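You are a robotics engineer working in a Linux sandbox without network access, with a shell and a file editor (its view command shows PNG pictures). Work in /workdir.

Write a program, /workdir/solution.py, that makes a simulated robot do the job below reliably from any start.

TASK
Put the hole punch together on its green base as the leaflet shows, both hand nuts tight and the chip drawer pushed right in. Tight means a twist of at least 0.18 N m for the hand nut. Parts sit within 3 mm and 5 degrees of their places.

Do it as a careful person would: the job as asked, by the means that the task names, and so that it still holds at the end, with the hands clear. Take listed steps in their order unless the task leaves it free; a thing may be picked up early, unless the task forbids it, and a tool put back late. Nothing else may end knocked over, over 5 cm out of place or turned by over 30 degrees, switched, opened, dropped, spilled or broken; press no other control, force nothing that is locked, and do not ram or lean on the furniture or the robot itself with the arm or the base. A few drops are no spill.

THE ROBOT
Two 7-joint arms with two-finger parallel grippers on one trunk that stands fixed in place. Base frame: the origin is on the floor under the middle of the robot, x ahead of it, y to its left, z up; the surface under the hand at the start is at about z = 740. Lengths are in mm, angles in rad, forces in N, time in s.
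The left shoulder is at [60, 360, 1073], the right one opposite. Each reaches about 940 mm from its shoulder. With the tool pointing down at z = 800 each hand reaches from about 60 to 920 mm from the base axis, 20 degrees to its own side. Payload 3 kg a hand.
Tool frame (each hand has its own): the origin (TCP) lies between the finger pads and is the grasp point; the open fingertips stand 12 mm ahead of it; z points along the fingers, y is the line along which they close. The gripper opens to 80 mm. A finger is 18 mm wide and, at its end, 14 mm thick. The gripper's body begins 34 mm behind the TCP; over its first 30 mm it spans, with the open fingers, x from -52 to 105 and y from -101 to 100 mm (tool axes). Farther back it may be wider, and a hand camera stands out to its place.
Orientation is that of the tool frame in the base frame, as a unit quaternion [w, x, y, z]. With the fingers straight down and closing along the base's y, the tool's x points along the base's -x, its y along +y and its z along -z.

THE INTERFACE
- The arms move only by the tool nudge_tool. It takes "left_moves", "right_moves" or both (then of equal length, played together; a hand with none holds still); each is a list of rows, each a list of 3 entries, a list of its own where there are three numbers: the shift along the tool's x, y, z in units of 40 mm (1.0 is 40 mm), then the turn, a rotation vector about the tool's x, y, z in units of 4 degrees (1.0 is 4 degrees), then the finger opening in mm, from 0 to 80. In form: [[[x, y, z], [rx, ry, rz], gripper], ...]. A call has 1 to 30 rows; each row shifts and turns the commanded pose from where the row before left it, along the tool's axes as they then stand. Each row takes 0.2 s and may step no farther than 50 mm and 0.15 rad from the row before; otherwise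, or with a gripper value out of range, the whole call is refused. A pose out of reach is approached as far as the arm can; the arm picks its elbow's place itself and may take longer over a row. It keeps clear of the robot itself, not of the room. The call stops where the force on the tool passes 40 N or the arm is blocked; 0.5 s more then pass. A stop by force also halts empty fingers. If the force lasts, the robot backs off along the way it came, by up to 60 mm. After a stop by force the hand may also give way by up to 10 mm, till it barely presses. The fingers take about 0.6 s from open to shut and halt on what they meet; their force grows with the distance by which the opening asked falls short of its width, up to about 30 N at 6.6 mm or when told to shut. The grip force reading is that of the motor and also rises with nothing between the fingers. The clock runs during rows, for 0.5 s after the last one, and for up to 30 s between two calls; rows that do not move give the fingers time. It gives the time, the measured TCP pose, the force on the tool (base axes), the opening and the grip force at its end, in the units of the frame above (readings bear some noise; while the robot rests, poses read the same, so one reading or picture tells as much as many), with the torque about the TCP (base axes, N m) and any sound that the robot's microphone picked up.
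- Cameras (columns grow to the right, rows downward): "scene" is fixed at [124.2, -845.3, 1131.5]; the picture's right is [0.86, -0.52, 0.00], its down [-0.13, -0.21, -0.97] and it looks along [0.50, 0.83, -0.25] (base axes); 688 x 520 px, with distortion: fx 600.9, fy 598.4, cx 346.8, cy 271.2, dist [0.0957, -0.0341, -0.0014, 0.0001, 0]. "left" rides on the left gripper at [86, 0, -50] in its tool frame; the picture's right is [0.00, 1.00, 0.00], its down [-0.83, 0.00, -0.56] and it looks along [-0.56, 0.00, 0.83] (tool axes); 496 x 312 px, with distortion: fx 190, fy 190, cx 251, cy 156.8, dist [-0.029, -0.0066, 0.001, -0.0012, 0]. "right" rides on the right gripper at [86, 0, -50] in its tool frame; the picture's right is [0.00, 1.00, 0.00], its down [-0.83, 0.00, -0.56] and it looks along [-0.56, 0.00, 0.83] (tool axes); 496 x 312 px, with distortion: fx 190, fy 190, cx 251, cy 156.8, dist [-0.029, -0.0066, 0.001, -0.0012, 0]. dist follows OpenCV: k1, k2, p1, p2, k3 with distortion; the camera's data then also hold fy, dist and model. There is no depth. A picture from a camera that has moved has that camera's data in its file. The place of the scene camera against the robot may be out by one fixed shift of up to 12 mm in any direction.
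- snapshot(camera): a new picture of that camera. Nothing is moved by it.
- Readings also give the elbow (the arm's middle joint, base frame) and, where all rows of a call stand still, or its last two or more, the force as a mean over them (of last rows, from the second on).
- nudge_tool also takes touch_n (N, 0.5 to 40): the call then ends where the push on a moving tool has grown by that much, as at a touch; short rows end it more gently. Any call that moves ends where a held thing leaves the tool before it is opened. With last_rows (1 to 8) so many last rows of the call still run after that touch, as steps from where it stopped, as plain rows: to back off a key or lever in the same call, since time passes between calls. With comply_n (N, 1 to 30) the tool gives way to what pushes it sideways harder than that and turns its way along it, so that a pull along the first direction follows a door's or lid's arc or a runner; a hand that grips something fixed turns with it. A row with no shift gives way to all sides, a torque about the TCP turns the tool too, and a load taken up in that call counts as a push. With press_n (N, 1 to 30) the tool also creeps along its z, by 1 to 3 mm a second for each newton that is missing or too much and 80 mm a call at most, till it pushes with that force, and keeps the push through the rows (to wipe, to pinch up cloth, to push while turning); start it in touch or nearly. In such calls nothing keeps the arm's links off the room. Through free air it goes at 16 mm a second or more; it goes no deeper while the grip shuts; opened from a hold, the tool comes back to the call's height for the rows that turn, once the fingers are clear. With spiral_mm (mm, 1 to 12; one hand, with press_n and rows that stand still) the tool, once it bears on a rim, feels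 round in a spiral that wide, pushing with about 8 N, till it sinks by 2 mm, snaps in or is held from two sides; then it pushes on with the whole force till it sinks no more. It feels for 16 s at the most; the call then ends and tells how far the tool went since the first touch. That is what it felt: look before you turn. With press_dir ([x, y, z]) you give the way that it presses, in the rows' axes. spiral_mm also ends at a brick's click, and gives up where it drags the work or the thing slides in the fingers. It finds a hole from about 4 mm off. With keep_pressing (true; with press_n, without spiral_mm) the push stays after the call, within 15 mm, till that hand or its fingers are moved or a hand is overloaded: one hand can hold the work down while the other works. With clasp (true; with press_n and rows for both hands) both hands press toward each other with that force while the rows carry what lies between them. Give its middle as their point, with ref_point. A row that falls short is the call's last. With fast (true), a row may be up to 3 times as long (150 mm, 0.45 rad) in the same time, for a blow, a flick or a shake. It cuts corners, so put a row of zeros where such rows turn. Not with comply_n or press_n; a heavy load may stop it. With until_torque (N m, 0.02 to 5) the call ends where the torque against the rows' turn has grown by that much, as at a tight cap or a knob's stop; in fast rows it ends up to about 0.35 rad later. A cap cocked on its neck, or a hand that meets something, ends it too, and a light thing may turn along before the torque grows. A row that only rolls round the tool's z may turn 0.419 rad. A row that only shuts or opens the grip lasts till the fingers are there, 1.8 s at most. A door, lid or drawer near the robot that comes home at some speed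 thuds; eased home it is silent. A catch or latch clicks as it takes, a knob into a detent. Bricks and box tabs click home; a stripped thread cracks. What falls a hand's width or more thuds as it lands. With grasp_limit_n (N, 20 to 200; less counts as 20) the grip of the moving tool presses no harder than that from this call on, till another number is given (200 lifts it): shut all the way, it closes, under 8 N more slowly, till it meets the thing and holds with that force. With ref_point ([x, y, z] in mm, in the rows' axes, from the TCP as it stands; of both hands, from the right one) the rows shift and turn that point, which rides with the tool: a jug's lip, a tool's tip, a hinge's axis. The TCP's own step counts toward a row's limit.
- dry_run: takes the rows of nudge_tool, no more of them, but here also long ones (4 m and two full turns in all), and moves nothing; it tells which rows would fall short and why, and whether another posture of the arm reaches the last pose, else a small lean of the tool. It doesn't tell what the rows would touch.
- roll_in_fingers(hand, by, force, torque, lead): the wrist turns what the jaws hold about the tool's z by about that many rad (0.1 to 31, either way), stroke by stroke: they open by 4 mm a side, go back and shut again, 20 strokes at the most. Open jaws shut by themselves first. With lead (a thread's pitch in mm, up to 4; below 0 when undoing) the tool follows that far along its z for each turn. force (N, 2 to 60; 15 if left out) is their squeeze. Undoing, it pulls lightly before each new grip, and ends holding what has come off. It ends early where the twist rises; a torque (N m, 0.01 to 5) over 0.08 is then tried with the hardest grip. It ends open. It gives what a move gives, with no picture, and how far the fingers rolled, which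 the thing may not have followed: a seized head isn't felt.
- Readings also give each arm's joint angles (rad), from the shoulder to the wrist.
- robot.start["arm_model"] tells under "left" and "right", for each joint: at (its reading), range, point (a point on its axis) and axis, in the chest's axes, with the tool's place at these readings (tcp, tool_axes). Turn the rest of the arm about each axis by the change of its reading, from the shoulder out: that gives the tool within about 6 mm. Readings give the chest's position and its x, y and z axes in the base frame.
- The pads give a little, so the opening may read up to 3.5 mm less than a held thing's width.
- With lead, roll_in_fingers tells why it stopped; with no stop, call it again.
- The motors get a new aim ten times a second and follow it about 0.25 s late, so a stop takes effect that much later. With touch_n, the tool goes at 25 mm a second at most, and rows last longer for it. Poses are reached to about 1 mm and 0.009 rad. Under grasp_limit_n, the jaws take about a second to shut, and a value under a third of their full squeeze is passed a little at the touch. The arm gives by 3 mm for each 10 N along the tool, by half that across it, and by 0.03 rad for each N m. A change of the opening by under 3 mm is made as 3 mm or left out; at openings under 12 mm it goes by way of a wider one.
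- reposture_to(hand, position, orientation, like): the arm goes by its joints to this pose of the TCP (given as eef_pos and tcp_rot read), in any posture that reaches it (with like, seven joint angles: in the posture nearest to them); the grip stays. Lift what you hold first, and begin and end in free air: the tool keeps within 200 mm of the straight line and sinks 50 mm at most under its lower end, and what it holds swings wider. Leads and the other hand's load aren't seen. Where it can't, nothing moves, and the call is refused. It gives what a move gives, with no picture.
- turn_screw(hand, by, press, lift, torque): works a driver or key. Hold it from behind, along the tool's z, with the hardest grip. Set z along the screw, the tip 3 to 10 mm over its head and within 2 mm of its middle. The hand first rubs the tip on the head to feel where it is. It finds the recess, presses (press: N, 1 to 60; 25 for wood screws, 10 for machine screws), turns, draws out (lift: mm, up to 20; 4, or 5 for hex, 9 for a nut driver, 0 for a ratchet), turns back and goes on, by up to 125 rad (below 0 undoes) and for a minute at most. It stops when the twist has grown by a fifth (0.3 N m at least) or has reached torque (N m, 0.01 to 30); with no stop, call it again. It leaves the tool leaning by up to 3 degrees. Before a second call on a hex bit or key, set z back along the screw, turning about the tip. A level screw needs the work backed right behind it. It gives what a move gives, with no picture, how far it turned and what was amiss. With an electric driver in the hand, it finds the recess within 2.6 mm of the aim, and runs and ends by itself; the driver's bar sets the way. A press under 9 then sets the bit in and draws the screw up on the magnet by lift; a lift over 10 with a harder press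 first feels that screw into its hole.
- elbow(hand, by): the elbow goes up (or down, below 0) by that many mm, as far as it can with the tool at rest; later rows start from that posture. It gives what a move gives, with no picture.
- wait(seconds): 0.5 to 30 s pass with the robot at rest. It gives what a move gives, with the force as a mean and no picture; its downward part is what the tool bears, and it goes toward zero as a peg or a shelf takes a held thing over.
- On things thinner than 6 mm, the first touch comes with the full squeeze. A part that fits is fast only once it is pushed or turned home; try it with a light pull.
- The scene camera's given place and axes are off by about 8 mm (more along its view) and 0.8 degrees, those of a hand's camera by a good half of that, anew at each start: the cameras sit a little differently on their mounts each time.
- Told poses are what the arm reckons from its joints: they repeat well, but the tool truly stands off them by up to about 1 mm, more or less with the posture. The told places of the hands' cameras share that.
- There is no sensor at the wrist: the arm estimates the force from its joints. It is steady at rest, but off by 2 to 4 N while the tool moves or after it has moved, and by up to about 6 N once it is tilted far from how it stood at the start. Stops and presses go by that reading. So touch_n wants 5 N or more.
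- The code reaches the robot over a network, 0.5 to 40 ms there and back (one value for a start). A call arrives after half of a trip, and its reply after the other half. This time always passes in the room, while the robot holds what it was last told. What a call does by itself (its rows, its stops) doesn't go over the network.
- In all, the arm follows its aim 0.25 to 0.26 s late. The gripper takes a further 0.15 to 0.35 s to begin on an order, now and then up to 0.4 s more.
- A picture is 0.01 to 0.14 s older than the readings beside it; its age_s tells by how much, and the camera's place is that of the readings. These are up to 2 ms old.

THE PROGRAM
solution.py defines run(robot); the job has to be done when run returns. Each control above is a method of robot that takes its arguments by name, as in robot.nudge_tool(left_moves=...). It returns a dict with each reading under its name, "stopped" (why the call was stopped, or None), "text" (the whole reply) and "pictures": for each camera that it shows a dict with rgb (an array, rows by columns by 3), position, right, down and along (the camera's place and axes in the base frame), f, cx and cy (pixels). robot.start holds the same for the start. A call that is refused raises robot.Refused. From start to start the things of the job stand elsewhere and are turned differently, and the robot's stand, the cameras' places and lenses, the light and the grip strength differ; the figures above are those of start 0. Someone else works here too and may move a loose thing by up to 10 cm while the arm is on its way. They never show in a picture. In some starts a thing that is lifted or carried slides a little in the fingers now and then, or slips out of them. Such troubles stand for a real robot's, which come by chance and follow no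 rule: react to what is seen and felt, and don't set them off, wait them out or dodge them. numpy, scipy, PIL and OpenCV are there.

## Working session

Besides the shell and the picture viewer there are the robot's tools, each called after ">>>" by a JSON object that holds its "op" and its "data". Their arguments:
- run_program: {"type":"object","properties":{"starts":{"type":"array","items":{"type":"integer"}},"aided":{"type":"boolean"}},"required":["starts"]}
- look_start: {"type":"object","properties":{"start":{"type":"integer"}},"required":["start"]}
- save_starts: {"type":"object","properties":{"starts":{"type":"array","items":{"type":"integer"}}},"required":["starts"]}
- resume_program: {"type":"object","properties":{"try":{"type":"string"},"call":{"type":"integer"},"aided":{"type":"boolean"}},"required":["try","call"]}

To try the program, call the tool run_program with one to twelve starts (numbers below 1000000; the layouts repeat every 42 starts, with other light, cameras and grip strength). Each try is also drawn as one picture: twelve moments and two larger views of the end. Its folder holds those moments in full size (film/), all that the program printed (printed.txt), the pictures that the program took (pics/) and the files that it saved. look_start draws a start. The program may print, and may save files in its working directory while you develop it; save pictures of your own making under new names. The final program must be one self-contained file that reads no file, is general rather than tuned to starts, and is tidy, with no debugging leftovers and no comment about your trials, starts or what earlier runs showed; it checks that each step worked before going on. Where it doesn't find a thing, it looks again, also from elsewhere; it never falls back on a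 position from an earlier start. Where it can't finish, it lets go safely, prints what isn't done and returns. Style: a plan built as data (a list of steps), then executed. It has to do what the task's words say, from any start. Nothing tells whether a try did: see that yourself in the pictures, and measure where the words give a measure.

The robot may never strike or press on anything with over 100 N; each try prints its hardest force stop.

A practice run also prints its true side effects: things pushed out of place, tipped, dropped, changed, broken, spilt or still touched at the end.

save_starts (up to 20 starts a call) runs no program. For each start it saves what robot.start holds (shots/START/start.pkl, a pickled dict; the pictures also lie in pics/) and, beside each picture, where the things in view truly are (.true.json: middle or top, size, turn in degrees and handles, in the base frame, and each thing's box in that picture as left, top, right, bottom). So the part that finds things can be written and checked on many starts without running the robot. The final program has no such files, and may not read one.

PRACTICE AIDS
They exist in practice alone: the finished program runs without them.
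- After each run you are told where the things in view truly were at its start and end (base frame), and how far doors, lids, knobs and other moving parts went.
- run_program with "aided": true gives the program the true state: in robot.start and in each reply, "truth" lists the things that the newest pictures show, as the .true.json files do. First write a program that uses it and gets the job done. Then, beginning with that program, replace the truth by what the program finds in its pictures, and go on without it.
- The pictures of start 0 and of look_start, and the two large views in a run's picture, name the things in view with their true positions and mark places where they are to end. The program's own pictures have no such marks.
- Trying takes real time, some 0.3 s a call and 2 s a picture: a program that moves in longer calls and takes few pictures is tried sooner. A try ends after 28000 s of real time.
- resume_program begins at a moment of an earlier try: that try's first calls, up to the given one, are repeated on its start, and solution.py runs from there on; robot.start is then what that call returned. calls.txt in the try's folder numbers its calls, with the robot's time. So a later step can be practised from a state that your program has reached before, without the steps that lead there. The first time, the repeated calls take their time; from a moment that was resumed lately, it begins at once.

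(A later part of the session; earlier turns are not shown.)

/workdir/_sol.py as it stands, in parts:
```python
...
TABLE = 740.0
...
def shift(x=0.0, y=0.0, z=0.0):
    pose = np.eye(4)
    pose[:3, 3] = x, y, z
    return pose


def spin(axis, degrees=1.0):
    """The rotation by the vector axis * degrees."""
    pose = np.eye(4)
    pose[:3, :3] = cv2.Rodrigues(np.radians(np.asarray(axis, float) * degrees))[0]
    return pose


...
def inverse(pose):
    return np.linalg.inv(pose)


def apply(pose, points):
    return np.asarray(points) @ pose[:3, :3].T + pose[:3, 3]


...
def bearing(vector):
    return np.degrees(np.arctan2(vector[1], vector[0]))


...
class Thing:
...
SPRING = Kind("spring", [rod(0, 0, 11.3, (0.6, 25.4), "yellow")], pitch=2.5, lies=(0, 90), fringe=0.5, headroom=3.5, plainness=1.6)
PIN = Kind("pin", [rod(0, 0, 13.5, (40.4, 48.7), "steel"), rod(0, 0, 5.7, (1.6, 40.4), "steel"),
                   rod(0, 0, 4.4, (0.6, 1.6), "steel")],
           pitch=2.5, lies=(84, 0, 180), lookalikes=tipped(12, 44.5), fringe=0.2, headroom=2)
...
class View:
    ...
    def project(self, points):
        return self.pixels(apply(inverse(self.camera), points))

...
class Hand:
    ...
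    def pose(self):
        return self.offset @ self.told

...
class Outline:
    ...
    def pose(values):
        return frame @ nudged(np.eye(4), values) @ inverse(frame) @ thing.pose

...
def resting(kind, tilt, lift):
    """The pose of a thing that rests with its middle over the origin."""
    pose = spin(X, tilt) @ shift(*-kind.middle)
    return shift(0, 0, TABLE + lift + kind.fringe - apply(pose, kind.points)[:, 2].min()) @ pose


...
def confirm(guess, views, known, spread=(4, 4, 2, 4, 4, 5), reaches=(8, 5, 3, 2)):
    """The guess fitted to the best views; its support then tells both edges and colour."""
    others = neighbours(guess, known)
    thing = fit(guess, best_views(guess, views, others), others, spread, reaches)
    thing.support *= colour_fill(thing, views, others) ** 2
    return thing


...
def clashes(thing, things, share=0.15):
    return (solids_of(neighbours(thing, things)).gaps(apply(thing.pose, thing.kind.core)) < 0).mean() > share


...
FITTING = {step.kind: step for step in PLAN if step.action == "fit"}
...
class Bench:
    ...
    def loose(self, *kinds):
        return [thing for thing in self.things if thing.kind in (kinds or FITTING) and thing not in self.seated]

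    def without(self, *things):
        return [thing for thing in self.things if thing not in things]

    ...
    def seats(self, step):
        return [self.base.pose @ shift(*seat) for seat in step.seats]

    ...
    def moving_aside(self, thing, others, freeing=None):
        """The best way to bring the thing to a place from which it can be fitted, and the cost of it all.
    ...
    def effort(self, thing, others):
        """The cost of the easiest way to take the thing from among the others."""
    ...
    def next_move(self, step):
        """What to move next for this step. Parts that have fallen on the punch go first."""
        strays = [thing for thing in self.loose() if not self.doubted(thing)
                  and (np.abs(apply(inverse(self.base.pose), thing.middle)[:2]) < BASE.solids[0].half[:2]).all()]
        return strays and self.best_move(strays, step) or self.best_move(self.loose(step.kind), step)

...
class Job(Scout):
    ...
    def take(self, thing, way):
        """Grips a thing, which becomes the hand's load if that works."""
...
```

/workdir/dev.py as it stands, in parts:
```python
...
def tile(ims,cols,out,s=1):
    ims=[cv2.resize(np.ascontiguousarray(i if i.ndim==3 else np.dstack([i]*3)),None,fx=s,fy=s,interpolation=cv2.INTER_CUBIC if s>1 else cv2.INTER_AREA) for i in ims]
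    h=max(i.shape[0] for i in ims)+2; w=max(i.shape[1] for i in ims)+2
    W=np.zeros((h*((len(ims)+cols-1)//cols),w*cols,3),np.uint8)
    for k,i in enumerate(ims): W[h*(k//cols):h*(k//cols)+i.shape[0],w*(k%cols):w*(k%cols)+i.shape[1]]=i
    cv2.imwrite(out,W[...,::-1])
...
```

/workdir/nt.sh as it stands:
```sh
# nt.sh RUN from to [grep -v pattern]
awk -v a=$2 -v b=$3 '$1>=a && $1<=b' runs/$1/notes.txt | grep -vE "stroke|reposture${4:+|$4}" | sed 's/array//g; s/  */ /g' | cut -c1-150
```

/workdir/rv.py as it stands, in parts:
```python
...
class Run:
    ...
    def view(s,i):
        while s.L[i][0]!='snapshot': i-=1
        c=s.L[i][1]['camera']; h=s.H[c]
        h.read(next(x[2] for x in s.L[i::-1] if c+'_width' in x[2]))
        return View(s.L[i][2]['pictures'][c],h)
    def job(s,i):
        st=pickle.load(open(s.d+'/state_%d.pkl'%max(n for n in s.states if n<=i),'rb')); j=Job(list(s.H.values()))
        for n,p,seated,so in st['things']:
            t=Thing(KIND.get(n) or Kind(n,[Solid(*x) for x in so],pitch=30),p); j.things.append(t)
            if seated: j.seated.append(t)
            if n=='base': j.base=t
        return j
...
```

```bash
cd /workdir; ls runs | tr '\n' ' ' | cut -c1-3000; echo; head -5 v/pins.txt; cat rec.py
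```

```text
004_start5 005_start0 006_start0 007_start0 008_start0 009_start0 010_start0 011_start0 012_start0 013_start0 014_start0 015_start0 016_start0 017_start0 018_start0 019_start0 020_start21 020_start4 021_start4200 021_start4201 021_start4202 021_start4203 021_start4204 021_start4205 021_start4206 021_start4207 021_start4208 021_start4209 021_start4210 021_start4211 022_start4212 022_start4213 022_start4214 022_start4215 022_start4216 022_start4217 022_start4218 022_start4219 022_start4220 022_start4221 022_start4222 022_start4223 023_start4224 023_start4225 023_start4226 023_start4227 023_start4228 023_start4229 023_start4230 023_start4231 023_start4232 023_start4233 023_start4234 023_start4235 024_start4236 024_start4237 024_start4238 024_start4239 024_start4240 024_start4241 025_start0 025_start22 026_start22 027_start22 028_start1 028_start11 028_start14 028_start17 028_start22 028_start5 029_start14 030_start14 031_start0 031_start1 031_start10 031_start2 031_start27 031_start29 031_start41 031_start5 031_start6 031_start7 031_start8 031_start9 032_start16 032_start27 032_start29 032_start34 032_start41 032_start9 033_start0 033_start1 033_start27 033_start29 033_start3 033_start4 033_start41 033_start5 033_start7 033_start8 034_start128 034_start132 034_start135 034_start136 034_start137 034_start138 034_start139 034_start140 034_start141 034_start142 035_start140 036_start140 037_start140 038_start140 039_start143 039_start144 039_start145 039_start146 039_start147 039_start148 039_start149 039_start150 039_start151 039_start152 040_start154 040_start156 040_start157 040_start158 040_start159 040_start160 040_start161 040_start162 040_start163 040_start184 041_start159 

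034_start128 402   in hand 0.19  [ 0.1 -0.2  0.1] [ 0.  0. -0.] INS 38.2 
034_start128 427   in hand 0.25  [ 0.  -0.7 -0. ] [ 0.6  0.  -0.5] INS 37.9 
034_start128 449   in hand 0.19  [0.3 1.  0.3] [-1.   0.   0.9] INS 38.5 
034_start128 470   in hand 0.25  [0.8 0.1 1. ] [-0.3 -0.   0.3] INS 38.0 
034_start132 431   in hand 0.25  [ 0.4 -0.2  0.4] [ 0.3  0.  -0.3] INS 37.3 


import pickle as _pk, time as _tm, traceback as _tb
np.set_printoptions(precision=1,suppress=True,linewidth=200,legacy='1.25')
_NF=[]; _R=[]
def note(*a):
    if not _NF: _NF.append(open('notes.txt','w'))
    print('%d'%(len(_R[0].log)-1) if _R else '',*a,file=_NF[0],flush=True)
_NAMES={'spacer':'brass spacer','spring':'return spring','pin':'punch pin'}
def truth(hand,kind,pose,goal):
    if not _R: return
    T=[t for n,k,r in _R[0].log[-2:] for t in r.get('truth',[]) if t['name']==_NAMES.get(kind.name,kind.name)]
    m=apply(pose,kind.middle)
    if T:
        t=min(T[::-1],key=lambda t:np.linalg.norm(t['centre']-m)); note('  TRUE',t['centre'],'est',m,'yaw',t['yaw'],'tilt',t['tilt'])
class _Rec:
    def __init__(s,r): s.r=r; s.start=r.start; s.Refused=r.Refused; s.log=[('start',{},s._pack(r.start))]; s.t=_tm.time()
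    def _pack(s,r):
        r=dict(r)
        if 'pictures' in r: r['pictures']={c:{**p,'rgb':cv2.imencode('.png',p['rgb'])[1]} for c,p in r['pictures'].items()}
        return r
    def __getattr__(s,n):
        def f(**k):
            t=_tm.time()
            try: r=getattr(s.r,n)(**k)
            except s.Refused as e: note('REFUSED',n,str(e)[:200]); s.log.append((n,k,{'refused':str(e)})); raise
            s.log.append((n,k,{**s._pack(r),'real':_tm.time()-t}))
            x=[l for l in r['text'].split('\n') if 'sound' in l or 'hear' in l]
            if x: note('SOUND',*x)
            return r
        return f
_J=[]
_init=Job.__init__
def _jinit(s,*a): _init(s,*a); _J.append(s)
Job.__init__=_jinit
_run=run
def run(robot):
    r=_Rec(robot); _R.append(r)
    try: _run(r)
    except Exception: note(_tb.format_exc()); print('CRASH')
    finally:
        _pk.dump(r.log,open('log.pkl','wb'))
        if _J: _pk.dump({h.side:(h.offset,h.mount,h.table_tint) for h in _J[0].hands},open('cal.pkl','wb'))
        note('END real %.0f s, in calls %.0f s'%(_tm.time()-r.t,sum(l[2].get('real',0) for l in r.log)))
_KINDS={k.name:k for k in STOCK}; _KINDS['base']=BASE
def dump_state(job,number):
    st=dict(number=number,cal={h.side:(h.offset,h.mount,h.table_tint,h.opening) for h in job.hands},
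      things=[(t.kind.name,t.pose,t in job.seated,None if t.kind.name in _KINDS else [(s.pose,s.half,s.round,s.colour) for s in t.kind.solids]) for t in job.things])
    _pk.dump(st,open('state_%d.pkl'%(len(_R[0].log)-1),'wb'))
def load_state(job):
    if '_STATE' not in globals(): return 0
    import base64; st=_pk.loads(base64.b64decode(_STATE))
    for h in job.hands:
        h.offset,h.mount,h.table_tint,h.opening=st['cal'][h.side]; h.read(h.robot.start)
    for n,p,seated,so in st['things']:
        t=Thing(_KINDS.get(n) or Kind(n,[Solid(*s) for s in so],pitch=30),p); job.things.append(t)
        if seated: job.seated.append(t)
        if n=='base': job.base=t
    return st['number']
_hinit=Hand.__init__
def _h2(s,robot,side):
    if side not in robot.start['pictures']: robot.start['pictures'][side]=robot.r.snapshot(camera=side)['pictures'][side]
    _hinit(s,robot,side)
Hand.__init__=_h2
```

```bash
cd /workdir; awk '{ for(i=1;i<=NF;i++) if($i=="INS"){ if($(i+1)<34) print } }' v/pins.txt; echo; grep -h -A3 "FREE" runs/03[1-49]*/notes.txt runs/040*/notes.txt | cut -c1-150 | head -80; echo; grep -H LOST runs/03[1-49]*/notes.txt runs/040*/notes.txt | cut -c1-130
```

```text
034_start132 452   in hand 0.16  [-0.   0.5 -0.1] [-0.6  0.   0.5] INS 24.7 
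034_start138 424   in hand 0.21  [-0.   0.5  0. ] [-0.4 -0.   0.4] INS 30.2 427   feel 44.8 
034_start142 876   in hand 0.26  [2.2 0.4 2.2] [-0.6  0.   0.6] INS 31.7 881   feel 45.4 
035_start140 97   in hand 0.16  [ 0.1 -0.1  0.1] [ 0.2 -0.  -0.1] INS 12.1 
039_start143 421   in hand 0.21 FREE(0.13) [ 3.5 -1.5 -0.6] [ 1.5  2.7 -0.9] INS 4.8 
039_start150 418   in hand 0.11  [-1.   1.3 -1.1] [-0.7 -0.   0.6] INS 17.8 
039_start150 501   in hand 0.08  [ 0.2 -0.1  0.3] [ 0.1  0.  -0.1] INS 4.0 
040_start154 426   in hand 0.22  [-0.3 -0.2 -0.2] [ 0.2 -0.1 -0.2] INS 31.3 428   feel 39.4 
040_start160 476   in hand 0.22 FREE(0.13) [ 9.1 -0.5 -4.8] [ 0.4  8.5 -0.2] INS 26.5 479   feel 42.0 
040_start163 388   in hand 0.22  [ 0.3 -0.8  0.1] [ 0.4  0.1 -0.3] INS 4.4 
040_start163 410   in hand 0.28 FREE(0.17) [ 4.7 -1.1 -1.7] [ 0.8  4.5 -0.4] INS 6.7 

369   in hand 0.32 FREE(0.15) [ 4.5 -1.9 -2.7] [ 1.4  2.3 -0.9]
369   off [2.3 5.6 1.1] 3.0
370   off [-0.1  0.   0.4] 0.2
370   TRUE [671.0, 115.0, 848.0] est [669.9 115.5 847.3] yaw 134.0 tilt 1
--
430   in hand 0.30 FREE(0.18) [1.7 0.9 2.3] [-0.9 -0.1  0.9]
430   off [ 0.1 -0.2  1.7] 1.1
431   off [-0.8  0.6 -0.2] 0.2
432   off [ 0.2 -0.2  0.1] 0.3
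--
430   in hand 0.24 FREE(0.13) [4.2 0.1 0.2] [ 0.1  2.6 -0.2]
430   off [ 1.1 -2.7  2.8] 2.5
431   off [ 0.4 -0.3 -0.3] 0.3
431   TRUE [570.0, -2.0, 847.0] est [569.7  -2.  847.9] yaw 74.0 tilt 1
--
526   in hand 0.79 FREE(0.56) [-1.6  0.  -0.1] [-0.  -1.8 -0. ]
526   off [-2.   0.3  2.3] 2.1
527   off [ 0.4  0.6 -0.8] 0.5
527   TRUE [484.0, -50.0, 748.0] est [484.1 -50.5 749.9] yaw -90.0 tilt 0
--
544   in hand 0.80 FREE(0.59) [-1.6  0.2 -0.1] [-0.2 -2.1 -0.2]
544   off [-0.9 -0.2 -2.9] 2.3
545   off [ 0.5  0.3 -0.5] 0.0
545   TRUE [483.0, -50.0, 750.0] est [484.  -50.3 750.1] yaw -90.0 tilt 0
--
361   in hand 0.22 FREE(0.14) [ 5.2  0.4 -2.6] [-0.4  1.9  0.4]
361   off [ 3.6 -5.2  1.8] 2.0
362   off [-0.9 -0.1 -0.4] 0.1
363   off [0.9 0.5 0.3] 0.1
--
320   in hand 0.86 FREE(0.64) [ 1.6  0.  -0.5] [-0.1  1.9 -0. ]
320   correction 0.49 [ 0.8 -0.3  0.2]
320   off [ 3.  -1.1 -1.1] 2.0
322   in hand 0.58  [ 0.3 -0.1  0.4] [-0.  0.  0.]
--
363   in hand 0.22 FREE(0.13) [1.3 0.2 3.5] [ 0.1 -1.2 -0. ]
363   correction 0.57 [ 0.6 -0.6  0.3]
363   off [-0.4 -1.7  3.9] 1.2
365   in hand 0.22  [0.1 0.1 0.1] [ 0.1 -0.  -0.1]
--
411   in hand 0.73 FREE(0.42) [ 1.1 -0.1 -1.2] [ 0.  -3.1  0. ]
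411   correction 0.42 [ 0.7 -0.7 -0.6]
411   off [ 2.5 -1.3 -1. ] 3.1
413   in hand 0.59  [ 0.1 -0.1 -0. ] [-0. -0.  0.]
--
561   in hand 0.80 FREE(0.60) [-1.2 -0.1  1.8] [-0.  -0.   0.1]
561   off [-2.  -0.1  0.8] 0.5
562   off [-0.4  0.3  0.6] 0.0
562   TRUE [485.0, 50.0, 749.0] est [485.2  49.4 749.4] yaw -90.0 tilt 2
--
509   in hand 0.79 FREE(0.57) [-2.  -0.1 -0.2] [-0.  -2.2 -0. ]
509   off [-1.6 -1.  -3.4] 2.4
510   off [ 0.3 -0.  -0.6] 0.3
510   TRUE [584.0, 101.0, 751.0] est [584.9 100.6 750.3] yaw -90.0 tilt 0
--
529   in hand 0.77 FREE(0.54) [-1.8  0.  -0.2] [-0.2 -2.2 -0.2]
529   off [-2.4 -1.1 -1.9] 2.2
530   off [ 0.1 -0.7 -0.6] 0.3
530   TRUE [584.0, 101.0, 751.0] est [584.9 101.1 750.3] yaw -89.0 tilt 0
--
918   in hand 0.78 FREE(0.54) [-1.7 -0.5  0.2] [-0.1 -2.4  0.4]
918   off [-5.5 -0.1  2.7] 2.8
919   off [ 0.7 -0.3 -1.2] 0.2
920   off [0.8 0.8 0.3] 0.1
--
421   in hand 0.21 FREE(0.13) [ 3.5 -1.5 -0.6] [ 1.5  2.7 -0.9]
421   off [1.6 4.1 0.7] 3.3
422   off [ 0.1 -0.3  0.1] 0.2
423   insert 4.8 of 38.0 [ 0.4  0.  -4.8] [-2.   1.5  0.8]  the force on the tool changed by as much as was asked; the 
--
525   in hand 0.75 FREE(0.55) [-1.4 -0.2 -0.2] [ 0.  -2.6  0.1]
525   off [-3.4  0.8 -4.8] 2.7
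526   off [ 0.4 -0.2  0.6] 0.3
527   insert 44.4 of 44.0 [44.4 -0.4  0.5] [-1.7 -0.4  0.6] 
--
565   in hand 0.80 FREE(0.57) [-1.4 -0.1  0.1] [-0.4 -2.  -0.1]
565   off [-2.4  0.2  2.1] 2.0
566   off [-0.  -0.1 -0.3] 0.1
567   insert 6.0 of 44.0 [ 6.   0.6 -0.4] [ 0.2  1.  -1.2]  the force on the tool changed by as much as was asked; the 
--

runs/031_start1/notes.txt:85 LOST spacer [ 614.9 -161.8  807.3] 0.0 stopped in row 3 (left hand): the held thing left the tool; th
runs/031_start2/notes.txt:130 LOST pin [ 423.7 -109.3  783.8] 0.0 stopped in row 25 (right hand): the held thing left the tool; th
runs/031_start41/notes.txt:110 LOST pin [545.8 126.7 795.1] 0.0 stopped in row 5 (left hand): the held thing left the tool; the co
runs/031_start41/notes.txt:667 LOST pin [ 510.   137.  1013.1] 0.0 stopped (left hand): the held thing left the tool; the commande
runs/031_start41/notes.txt:682 LOST pin [466.9 -42.8 875.2] 0.0 stopped in row 6 (right hand): the held thing left the tool; the c
runs/031_start5/notes.txt:418 LOST spring [665.4  31.6 872.8] 0.0 stopped in row 9 (left hand): the held thing left the tool; the 
runs/031_start5/notes.txt:493 LOST spring [546.3 -14.8 871. ] 0.0 stopped in row 6 (right hand): the held thing left the tool; the
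runs/031_start5/notes.txt:538 LOST pin [525.5 -49.4 779.8] 0.0 stopped in row 20 (right hand): the held thing left the tool; the c
runs/033_start1/notes.txt:151 LOST hand nut [ 656.9 -227.7  800.4] 0.0 stopped in row 3 (right hand): the held thing left the tool
runs/033_start1/notes.txt:401 LOST pin [588.2  27.  879.6] 0.0 stopped in row 16 (right hand): the held thing left the tool; the c
runs/033_start3/notes.txt:432 LOST pin [422.9  59.2 789. ] 0.0 stopped in row 2 (left hand): the held thing left the tool; the com
runs/033_start4/notes.txt:368 LOST pin [582.4   9.4 881.5] 0.0 stopped in row 13 (left hand): the held thing left the tool; the co
runs/033_start41/notes.txt:123 LOST pin [705.1 122.3 843.6] 0.0 stopped in row 5 (left hand): the held thing left the tool; the co
runs/033_start5/notes.txt:419 LOST spring [638.1 -41.2 871.9] 0.0 stopped in row 6 (right hand): the held thing left the tool; the
runs/034_start132/notes.txt:455 LOST pin [569.   46.1 831.4] 0.0 stopped in row 1 (left hand): the held thing left the tool; the c
runs/034_start136/notes.txt:89 LOST spacer [ 509.2  192.8 1000. ] 0.0 stopped (left hand): the held thing left the tool; the comma
runs/034_start136/notes.txt:377 LOST spring [ 669.4 -209.9  893. ] 0.0 stopped in row 4 (right hand): the held thing left the tool
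runs/034_start136/notes.txt:500 LOST pin [ 357.7 -111.1  799.6] 0.0 stopped in row 3 (left hand): the held thing left the tool; th
runs/034_start140/notes.txt:122 LOST guide block [409.7 -30.5 806.6] 33.8 stopped in row 3 (left hand): the held thing left the to
runs/034_start140/notes.txt:312 LOST spring [ 658.  -158.9  886.4] 0.0 stopped in row 6 (right hand): the held thing left the tool
runs/034_start140/notes.txt:519 LOST spring [444.   29.4 838.9] 0.0 stopped in row 19 (left hand): the held thing left the tool; t
runs/034_start140/notes.txt:537 LOST spring [446.1  25.5 811.9] 0.0 stopped in row 22 (left hand): the held thing left the tool; t
runs/034_start140/notes.txt:630 LOST spring [443.1  29.4 839.7] 0.0 stopped in row 19 (left hand): the held thing left the tool; t
runs/034_start141/notes.txt:40 LOST die plate [705.2 285.2 801.2] 33.6 stopped in row 3 (left hand): the held thing left the tool;
runs/034_start141/notes.txt:358 LOST spring [592.5  93.3 872.6] 0.0 stopped in row 9 (left hand): the held thing left the tool; th
runs/039_start146/notes.txt:462 LOST pin [345.7 -33.8 989.2] 0.0 stopped (right hand): the held thing left the tool; the commanded
runs/039_start148/notes.txt:103 LOST pin [654.6 208.8 795.2] 0.0 
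runs/039_start148/notes.txt:375 LOST spring [447.4 -61.  875.6] 0.0 stopped in row 13 (left hand): the held thing left the tool; t
runs/039_start148/notes.txt:512 LOST press bar [664.   58.8 819.2] 0.0 stopped in row 1 (left hand): the held thing left the tool;
runs/039_start149/notes.txt:115 LOST hand nut [ 649.8 -160.9  840.5] 0.0 stopped in row 7 (right hand): the held thing left the to
runs/039_start150/notes.txt:107 LOST guide block [614.  414.9 848.2] 0.0 stopped in row 4 (left hand): the held thing left the too
runs/039_start150/notes.txt:316 LOST spring [728.1 123.3 807.3] 0.0 stopped in row 3 (left hand): the held thing left the tool; th
runs/039_start150/notes.txt:520 LOST pin [414.4  41.5 799.9] 0.0 stopped in row 3 (left hand): the held thing left the tool; the c
runs/039_start150/notes.txt:568 LOST pin [407.6  70.1 798.4] 0.0 stopped in row 3 (right hand): the held thing left the tool; the 
runs/039_start150/notes.txt:606 LOST press bar [459.2 172.2 811.9] 24.6 stopped in row 3 (left hand): the held thing left the tool
runs/039_start151/notes.txt:145 LOST hand nut [ 534.4 -287.7 1000.7] 0.0 stopped (right hand): the held thing left the tool; the c
runs/040_start154/notes.txt:408 LOST pin [364.8  41.3 799.3] 0.0 stopped in row 3 (left hand): the held thing left the tool; the c
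runs/040_start158/notes.txt:512 LOST chip drawer [446.9 148.9 768.3] 0.0 stopped in row 9 (left hand): the held thing left the too
runs/040_start159/notes.txt:134 LOST hand nut [ 589.3 -309.5  803.8] 8.5 stopped in row 3 (right hand): the held thing left the to
```

```bash
cd /workdir; sh nt.sh 040_start163 380 470 "stroke|twist|off " | cut -c1-170 | head -70; ls runs/040_start163 | tr '\n' ' '; cat t2.py; cat t5.py
```

```text
382 refit pin 0.41 [ 394.2 -142.3 745.3] [-0.4 0. 0. ] tilt 84
384 at grip [-0.8 -0.3 0.7] 
385 width 13.0 [0.2 1.9 1.4]
388 in hand 0.22 [ 0.3 -0.8 0.1] [ 0.4 0.1 -0.3]
389 insert 4.4 of 38.0 [ 0.6 0.3 -4.4] [-0.4 0.6 4.2] the force on the tool changed by as much as was asked; the 
390 get rid
396 refit pin 0.36 [431.4 -24.2 745.3] [ 0.6 0.7 -0.1] tilt 84
401 sits spring 0.66 [570.4 33.6 806.8] [-0.1 -0.6 0.8] tilt 0
401 sits spring 0.46 [569.4 65.7 806.2] [-1. -0.6 0.2] tilt 0
401 sits spring 0.64 [570. 2.2 806.8] [-0.5 0. 0.8] tilt 0
401 sits spring 0.59 [570.1 97.2 806.2] [-0.3 -1. 0.2] tilt 0
401 MOVE pin fit right [431.4 -24.2 745.3] -> [570.4 66.2 779. ] w 14 26.0 26.0 cost 1 0 2
404 refit pin 0.38 [431.2 -24.8 745.3] [-0.1 -0.6 -0. ] tilt 84
406 at grip [ 0.2 -0.1 -0.2] 
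407 width 13.0 [ 1.1 2.7 -0.2]
410 in hand 0.28 FREE(0.17) [ 4.7 -1.1 -1.7] [ 0.8 4.5 -0.4]
413 insert 6.7 of 38.0 [ 0. 0.4 -6.7] [0.3 2.5 3.1] the force on the tool changed by as much as was asked; the 
414 get rid
420 refit pin 0.42 [428.5 -25.1 745.3] [-2. -0.3 -1.4] tilt 84
429 sits spring 0.51 [570.3 33.7 806.5] [-0.1 -0.6 0.5] tilt 1
429 sits spring 0.15 [570. 66.8 804.8] [-0.4 0.5 -1.2] tilt 2
435 sits spring 0.08 [569.6 66.6 805.3] [-0.8 0.3 -0.7] tilt 1
435 sits spring 0.58 [570. 2.3 806.5] [-0.4 0.1 0.5] tilt 0
435 sits spring 0.61 [570.3 97.2 805.8] [-0.1 -1.1 -0.2] tilt 0
435 refit press bar 0.20 [680.7 13.2 758.9] [0.1 0.1 0. ] tilt 0
435 refit pin 0.37 [495.9 119.3 745.4] [ 0.2 -0.2 0.1] tilt 84
435 refit pin 0.18 [376.5 48.2 745.4] [ 0.3 -2.1 0.1] tilt 84
435 refit pin 0.20 [429.4 -25.1 745.3] [0.9 0.1 0. ] tilt 84
435 sits spring 0.08 [569.6 66.6 805.3] [-0.8 0.3 -0.7] tilt 1
435 found spring 1 (0, 8)
435 found spring 1 (28, 34, 57) (([577., 71., 803.]), 0.25)
435 look_around [577.4 70.6 802.6]
441 refit press bar 0.19 [680.7 13.2 758.9] [ 0. -0. 0.1] tilt 0
441 refit pin 0.37 [496. 119.1 745.4] [ 0.1 -0.2 -0.1] tilt 84
441 refit pin 0.16 [376.8 48.6 745.4] [0.3 0.4 0. ] tilt 84
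441 sits spring 0.05 [569.9 66.7 806.1] [-0.5 0.4 0.1] tilt 0
441 found spring 1 (0, 8)
441 found spring 1 (28, 34, 57) (([578., 70., 803.]), 0.21)
441 look_around [577.8 70.5 802.8]
447 refit press bar 0.18 [680.5 13.4 759. ] [-0.2 0.2 0. ] tilt 0
447 refit pin 0.34 [495.9 119. 745.4] [-0.1 -0.1 0. ] tilt 84
447 refit pin 0.14 [376.9 48.7 745.4] [0. 0.1 0. ] tilt 84
447 sits spring 0.05 [569.9 67. 806.8] [-0.5 0.7 0.8] tilt 1
447 found spring 1 (0, 8)
447 found spring 1 (28, 34, 57) (([578., 70., 802.]), 0.27)
447 look_for spring
cal.pkl calls.txt film film.png log.pkl notes.txt pics printed.txt solution.py state_0.pkl state_116.pkl state_130.pkl state_144.pkl state_288.pkl state_309.pkl state_332.pkl state_34.pkl state_353.pkl state_377.pkl state_401.pkl state_435.pkl state_441.pkl state_447.pkl state_49.pkl state_567.pkl state_62.pkl state_687.pkl state_76.pkl state_98.pkl from rv import *
r=Run('039_start152')
for n in (34,51):
    j=r.job(n); t0=time.time(); m=j.next_move(PLAN[1])
    print(n,m and (m[0].kind.name,m[1].hold.use,m[1].hold.cost,m[1].take.cost,m[1].give.cost,m[0].middle,m[1].goal[:3,3],m[1].take.tool[:3,2],apply(inverse(m[0].pose),m[1].take.tool[:3,3]),m[2]),time.time()-t0)
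from rv import *
ims=[]
def crop(r,i,p,half=55,sc=3.2):
    v=r.view(i); c=v.project(np.array(p,float)); im=cv2.getRectSubPix(v.raw,(2*half,2*half),(float(c[0]),float(c[1])))
    im=cv2.resize(im,None,fx=sc,fy=sc,interpolation=cv2.INTER_CUBIC); cv2.putText(im,str(i),(4,16),0,.6,(255,0,255),2); return im
r=Run('040_start160')
for i in (476,482,486,490,497,507,570,617): ims.append(crop(r,i,(622,95,815)))
r=Run('040_start163')
for i in (321,326,388,410,429,431,433,437): ims.append(crop(r,i,(572,68,805)))
dev.tile(ims,4,'v/a.png')
```

```bash
cd /workdir; export OMP_NUM_THREADS=1 OPENBLAS_NUM_THREADS=1; cat > t6.py <<'E'
from rv import *
r=Run('040_start163'); j=r.job(441)
s=j.loose(SPRING)[0]; print(apply(inverse(j.base.pose),s.middle), (inverse(j.base.pose)@s.pose)[:3,2], s.tilt)
print('effort',j.effort(s,j.without(s)))
for o in j.seated:
    if o.kind is SPRING: print(apply(inverse(j.base.pose),o.middle), j.effort(s,j.without(s,o)))
sp=[o for o in j.seated if o.kind is SPRING]
print('all',j.effort(s,j.without(s,*sp)))
# chart over the guide: which lying poses can be taken, with 3 other springs
import itertools
for label,others in (('with',j.without(s)),('without',j.without(s,*sp))):
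  print(label)
  for v in (-18,-10,-2,6,14):
    row=[]
    for u in (0,8,16,24,32,40,48,56,64):
        cell=''
        for yaw in (0,45,90,135):
            t=Thing(SPRING,j.base.pose@shift(u,v,0)@shift(z=-TABLE)@spin(Z,yaw)@resting(SPRING,90,57))
            if clashes(t,others,0.03): cell+='#'
            else:
                e=j.effort(t,others); cell+='.' if e<12 else '+' if e<99 else 'X'
        row.append(cell)
    print('%4d'%v,*row)
E
time python t6.py
```

```text
[-20.24  -2.6   62.76] [-0.52  0.85 -0.05] 93.12699899091422
effort 13.333365643060663
[ 16. -10.  66.] 6.745606574526928
[ 48. -10.  66.] 13.333365643060663
[-48. -10.  66.] 8.772909839114776
all 4.627642624664634
with
 -18 .... #.## #### ###X .X.X #.## #### ###X ....
 -10 ..#. #### #### #### .X#X #### #### #### .X#X
  -2 .... ###X #### #X## #XXX ###X #### #X## #X##
   6 ...X .X.. #X.X XX## #### X##X #XXX XX## ####
  14 .... .... .X.. .##X #### +### XXXX X##X ####
without
 -18 .... .... .... .... .... .... .... .... ....
 -10 .... .... .... .... .... .... .+.X .+.+ .X.+
  -2 .... .... .... .... #..+ .X.X .... .+++ #X##
   6 .... .... .... ..## #### .##. .... ..## ####
  14 .... .... .... .##. #### .### .... .##. ####
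real	0m51.213s
user	0m50.336s
sys	0m0.701s
```

```bash
cd /workdir; export OMP_NUM_THREADS=1 OPENBLAS_NUM_THREADS=1; cat > t6.py <<'E'
from rv import *
r=Run('040_start163')
for n in (435,441,447,567):
  j=r.job(n)
  s=j.loose(SPRING)[0]; print(apply(inverse(j.base.pose),s.middle), (inverse(j.base.pose)@s.pose)[:3,2], s.tilt)
  print('effort',j.effort(s,j.without(s)))
  c,w=j.moving_aside(s,j.without(s)); print(c, w and (w.hold.cost,w.take.cost,w.give.cost))
  m=j.next_move(FITTING[SPRING]); print(m and (m[0].kind.name,m[2]))
E
time python t6.py
```

```text
[-20.33  -2.95  62.58] [-0.55  0.83  0.  ] 89.88880041391214
effort 99.0
inf None
None
[-20.24  -2.6   62.76] [-0.52  0.85 -0.05] 93.12699899091422
effort 13.333365643060663
112.34130701024955 (6.25, np.float64(7.083365643060662), np.float64(0.007941367188895742))
None
[-20.03  -2.77  62.3 ] [-0.55  0.84  0.01] 89.52076269986398
effort 99.0
inf None
None
[-20.   -2.9  62.5] [-0.53  0.85 -0.06] 93.25702948488622
effort 99.0
inf None
None
real	0m23.561s
user	0m22.667s
sys	0m0.884s
```

```bash
cd /workdir; export OMP_NUM_THREADS=1 OPENBLAS_NUM_THREADS=1; sh nt.sh 040_start160 474 520 "stroke|twist|off " | cut -c1-150 | head -40; cat > t5.py <<'E'
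from rv import *
ims=[]
def crop(r,i,p,half=45,sc=4):
    v=r.view(i); c=v.project(np.array(p,float)); im=cv2.getRectSubPix(v.raw,(2*half,2*half),(float(c[0]),float(c[1])))
    im=cv2.resize(im,None,fx=sc,fy=sc,interpolation=cv2.INTER_CUBIC); cv2.putText(im,str(i),(4,16),0,.6,(255,0,255),2); return im
r=Run('040_start160')
for i in (476,482,486,490,497,507,570,617): ims.append(crop(r,i,(622,95,815)))
dev.tile(ims,4,'v/a.png')
E
python t5.py
```

```text
476 in hand 0.22 FREE(0.13) [ 9.1 -0.5 -4.8] [ 0.4 8.5 -0.2]
478 insert 26.5 of 38.0 [ -0.2 -0.2 -26.5] [-2.9 -0.8 -0.2] : the force on the tool changed by as much as was asked; the
479 feel 42.0 [ -2.1 0.5 -43.2] [-2.9 -0.8 1.1] it sank and bears again, or is held from two sides; the com
482 sits pin 0.01 [620. 97.9 803.6] [ 0.1 -0.1 -0. ] tilt 1
482 look_around [618.9 99.3 804.4]
497 refit press bar 0.11 [721.4 -6.3 758.9] [-0. 0. -0.1] tilt 0
497 refit pin 0.26 [620.8 99.3 805.7] [0.9 1.4 2.1] tilt 1
497 sits pin 0.26 [620.4 99.1 806. ] [0.5 1.1 2.4] tilt 1
501 sits pin 0.30 [620.6 66.3 803.7] [0.7 0.3 0.1] tilt 0
501 sits pin 0.35 [620.7 34.1 803.6] [ 0.8 0.2 -0.1] tilt 2
501 sits pin 0.27 [619.9 2.5 803.9] [-0. 0.5 0.3] tilt 1
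501 sits pin 0.31 [620.4 99. 806.3] [0.5 1.1 2.6] tilt 2
507 sits pin 0.28 [620.4 98.9 806.2] [0.5 1. 2.5] tilt 2
507 STEP slip the press bar over the posts
507 MOVE press bar fit left [721.4 -6.3 758.9] -> [619.9 50. 828. ] w 35 47.0 47.0 cost 0 1 0
509 refit press bar 0.26 [721.3 -6.5 758.9] [-0. -0.2 -0. ] tilt 0
511 at grip [ 0. -0.2 -0.9] 
512 width 34.7 [-0.1 -0.1 0.2]
515 in hand 0.62 [-0.2 0.1 0.2] [-0.1 0.2 -0. ]
515 correction 0.38 [0.1 0.1 0.2]
517 in hand 0.62 [-0.2 0. 0.2] [-0.1 0.2 -0.1]
517 correction 0.37 [0.2 0.1 0.3]
518 insert 19.7 of 25.0 [ 0.5 -0.4 -19.7] [-2.5 -1.4 -0.2] the force on the tool changed by as much as was asked; the c
520 in hand 0.62 [-0. 0.1 0.1] [-0.2 0.1 0.1]
520 correction 0.37 [0.5 0.2 0.3]
```

View /workdir/v/a.png

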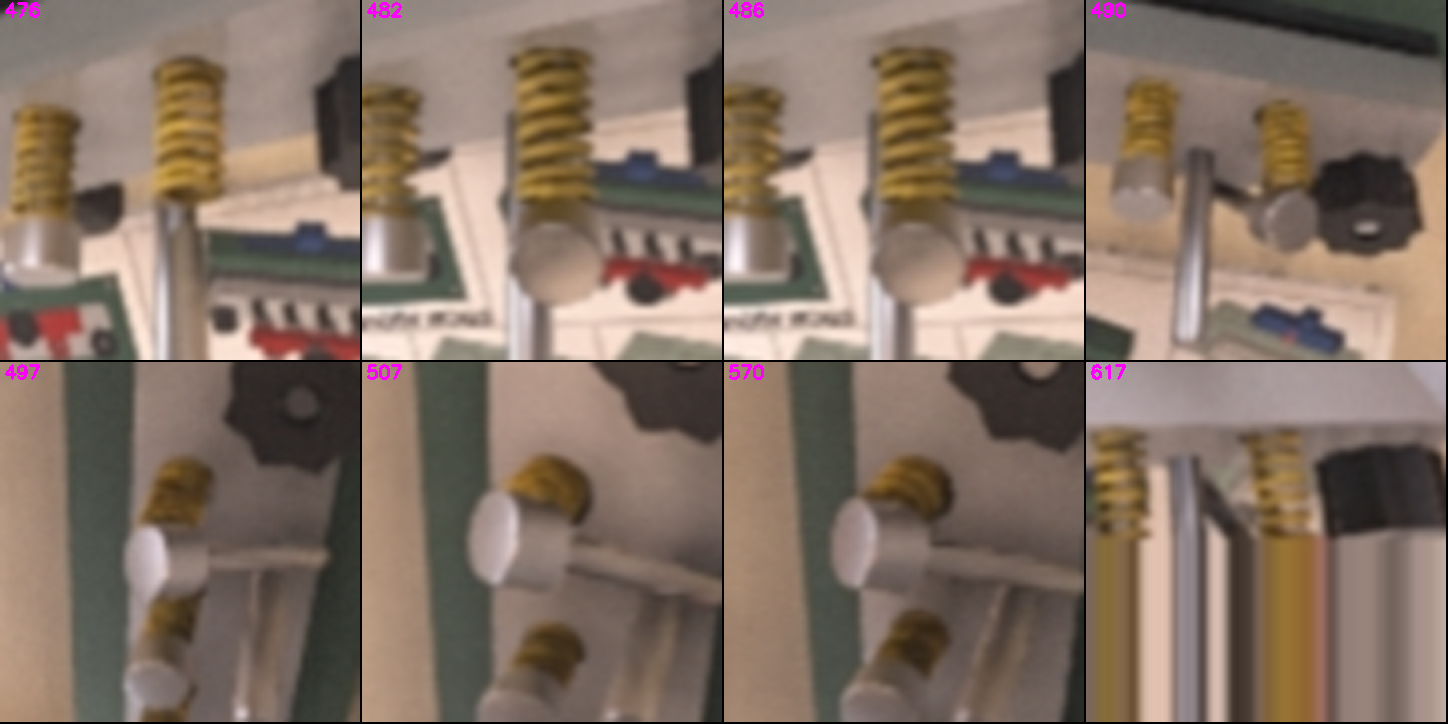

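```bash
cd /workdir; cat > t7.py <<'E'
import glob,re,numpy as np,collections
np.set_printoptions(precision=1,suppress=True,linewidth=200)
D=collections.defaultdict(list)
for f in sorted(glob.glob('runs/03[49]_*/notes.txt')+glob.glob('runs/040_*/notes.txt')):
    for l in open(f):
        m=re.match(r'(\d+)\s+sits (.*?) (\d\.\d\d) \[(.*?)\] \[(.*?)\] tilt (\d+)',l)
        if m: D[m[2]].append((f[5:17],int(m[1]),float(m[3]),np.array(m[5].split(),float),int(m[6])))
for k,v in D.items():
    v=[x for x in v if x[2]>0.07]; o=np.array([x[3] for x in v]); s=np.array([x[2] for x in v])
    print(k,len(v),'support',np.percentile(s,[1,10,50]).round(2).tolist(),'z',np.percentile(o[:,2],[0,2,50,98,100]),'xy',np.percentile(np.hypot(o[:,0],o[:,1]),[50,98,100]),'tilt',np.percentile([x[4] for x in v],[50,98,100]))
    if k in('pin','press bar','hand nut'):
        for x in v:
            if abs(x[3][2])>(1.2 if k!='hand nut' else 1.5): print('    ',*x)
E
python t7.py; grep -h -B1 -A1 "insert.* of 25.0" runs/03[49]_*/notes.txt runs/040*/notes.txt | grep insert | awk '{print $3}' | sort -n | tr '\n' ' '
```

```text
die plate 30 support [0.36, 0.4, 0.47] z [-1.5 -1.3 -0.5  0.1  0.2] xy [0.6 1.8 2.7] tilt [1. 2. 2.]
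spacer 58 support [0.29, 0.4, 0.52] z [-0.8 -0.7  0.   0.9  1. ] xy [0.4 0.9 0.9] tilt [0. 1. 1.]
guide block 29 support [0.29, 0.32, 0.35] z [-1.1 -1.  -0.3  0.7  0.9] xy [0.9 1.3 1.3] tilt [1. 2. 2.]
hand nut 123 support [0.09, 0.21, 0.3] z [-6.8 -6.7  0.2  1.3  1.8] xy [0.6 1.2 1.6] tilt [1. 1. 1.]
     040_start159 156 0.15 [-1.   0.9 -2.6] 0
     040_start159 169 0.3 [-0.5  0.3 -6.8] 0
     040_start159 194 0.3 [ 0.1 -0.  -6.8] 1
     040_start159 216 0.29 [ 0.   0.2 -6.6] 1
     040_start159 240 0.28 [-0.2  0.1 -6.1] 1
     040_start159 264 0.28 [-0.2  0.2 -6.7] 0
     040_start159 286 0.3 [-0.3  0.1 -6.4] 1
     040_start159 298 0.12 [ 0.6  0.5 -2.2] 0
     040_start184 202 0.32 [0.5 0.7 1.8] 1
spring 710 support [0.13, 0.33, 0.57] z [-1.2 -0.5  0.4  1.4  2. ] xy [0.6 1.6 2.8] tilt [0. 1. 2.]
pin 370 support [0.12, 0.2, 0.3] z [-0.9 -0.5  0.2  1.2  3.1] xy [0.4 1.3 1.6] tilt [1. 2. 2.]
     040_start160 497 0.26 [0.5 1.1 2.4] 1
     040_start160 501 0.31 [0.5 1.1 2.6] 2
     040_start160 507 0.28 [0.5 1.  2.5] 2
     040_start160 546 0.12 [0.4 1.1 3.1] 1
     040_start160 546 0.12 [0.4 1.1 3.1] 1
     040_start160 570 0.18 [ 1.  -0.4  1.7] 1
press bar 26 support [0.15, 0.28, 0.31] z [-1.7 -1.5 -0.8  2.4  2.5] xy [0.6 1.8 1.8] tilt [1. 4. 4.]
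     034_start141 499 0.31 [-0.5 -0.1 -1.4] 1
     040_start160 526 0.32 [ 1.5 -1.   2.3] 4
     040_start160 536 0.29 [ 1.2 -1.   2.5] 4
     040_start161 454 0.32 [ 0.5 -0.9 -1.7] 1
chip drawer 25 support [0.14, 0.33, 0.36] z [-1.7 -1.3  0.   0.7  0.7] xy [1.1 2.3 2.4] tilt [2. 4. 4.]
19.7 20.3 20.5 24.0 24.0 24.0 24.2 24.4 24.4 24.4 24.5 24.6 24.6 24.6 24.7 24.8 24.8 24.8 25.0 25.0 25.0 25.1 25.1 25.2 25.2 25.5 
```

```bash
cd /workdir; export OMP_NUM_THREADS=1 OPENBLAS_NUM_THREADS=1; cat > t6.py <<'E'
from rv import *
def leaning(seat): return [seat@shift(z=46.5)@spin(Z,a)@spin(X,50)@shift(z=-44.5) for a in range(0,360,20)]
def test(name,calls,st):
    r=Run(name); j=r.job(st); views=[r.view(i) for i in calls if r.L[i][0]=='snapshot']
    for seat in j.seats(FITTING[PIN]):
        others=[t for t in j.things if not (t.kind is PIN and np.linalg.norm(t.middle-apply(seat,PIN.middle))<8)]
        t0=time.time()
        up=confirm(Thing(PIN,seat),views,others,(1,1,1.5,1.5,1.5,1),(6,3,2))
        L=[confirm(Thing(PIN,p),views,others,(1.5,1.5,1.5,8,8,10)) for p in leaning(seat) if not clashes(Thing(PIN,p),others,0.25)]
        L.sort(key=lambda t:-t.support)
        print(name,len(views),'up %.2f'%up.support,[('%.2f'%t.support,round(t.tilt),round(bearing(t.pose[:3,2]))) for t in L[:4]],'%.1fs'%(time.time()-t0))
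test('040_start160',range(483,498),507)
test('040_start160',range(498,502),507)
test('040_start160',range(498,508),507)
E
time python t6.py; ls runs/040_start160 | tr '\n' ' '
```

```text
040_start160 5 up 0.26 [('0.32', 52, 156), ('0.32', 52, 157), ('0.30', 45, 180), ('0.23', 47, -160)] 2.2s
040_start160 5 up 0.29 [('0.24', 45, 172), ('0.23', 48, 159), ('0.20', 47, -70), ('0.20', 56, -150)] 1.9s
040_start160 5 up 0.21 [('0.23', 48, 158), ('0.22', 45, 179), ('0.20', 55, 146), ('0.18', 47, -163)] 2.0s
040_start160 5 up 0.31 [('0.25', 49, 155), ('0.22', 54, 116), ('0.21', 59, 143), ('0.19', 46, 176)] 2.0s
040_start160 2 up 0.31 [('0.38', 51, 162), ('0.36', 46, -163), ('0.34', 51, 178), ('0.27', 45, -143)] 1.1s
040_start160 2 up 0.29 [('0.20', 46, 178), ('0.20', 44, -160), ('0.17', 56, 119), ('0.17', 48, 158)] 1.0s
040_start160 2 up 0.34 [('0.28', 44, 177), ('0.27', 47, 168), ('0.21', 57, 116), ('0.21', 46, -161)] 1.0s
040_start160 2 up 0.27 [('0.22', 50, 137), ('0.22', 49, 160), ('0.19', 50, 126), ('0.19', 45, 174)] 1.0s
040_start160 5 up 0.28 [('0.33', 52, 157), ('0.28', 45, 179), ('0.27', 46, -163), ('0.21', 53, 147)] 2.2s
040_start160 5 up 0.28 [('0.24', 47, 179), ('0.22', 49, -159), ('0.20', 49, 159), ('0.17', 48, -71)] 1.9s
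040_start160 5 up 0.31 [('0.26', 47, -180), ('0.25', 49, 161), ('0.21', 49, -160), ('0.18', 50, -71)] 2.0s
040_start160 5 up 0.31 [('0.21', 45, 176), ('0.20', 52, 154), ('0.19', 55, -153), ('0.19', 48, 140)] 2.1s
cal.pkl calls.txt film film.png log.pkl notes.txt pics printed.txt solution.py state_0.pkl state_139.pkl state_153.pkl state_169.pkl state_183.pkl state_315.pkl state_336.pkl state_34.pkl state_354.pkl state_362.pkl state_378.pkl state_401.pkl state_425.pkl state_441.pkl state_464.pkl state_48.pkl state_507.pkl state_546.pkl state_557.pkl state_570.pkl state_581.pkl state_597.pkl state_611.pkl state_63.pkl state_77.pkl 
real	0m23.136s
user	0m22.762s
sys	0m0.345s
```

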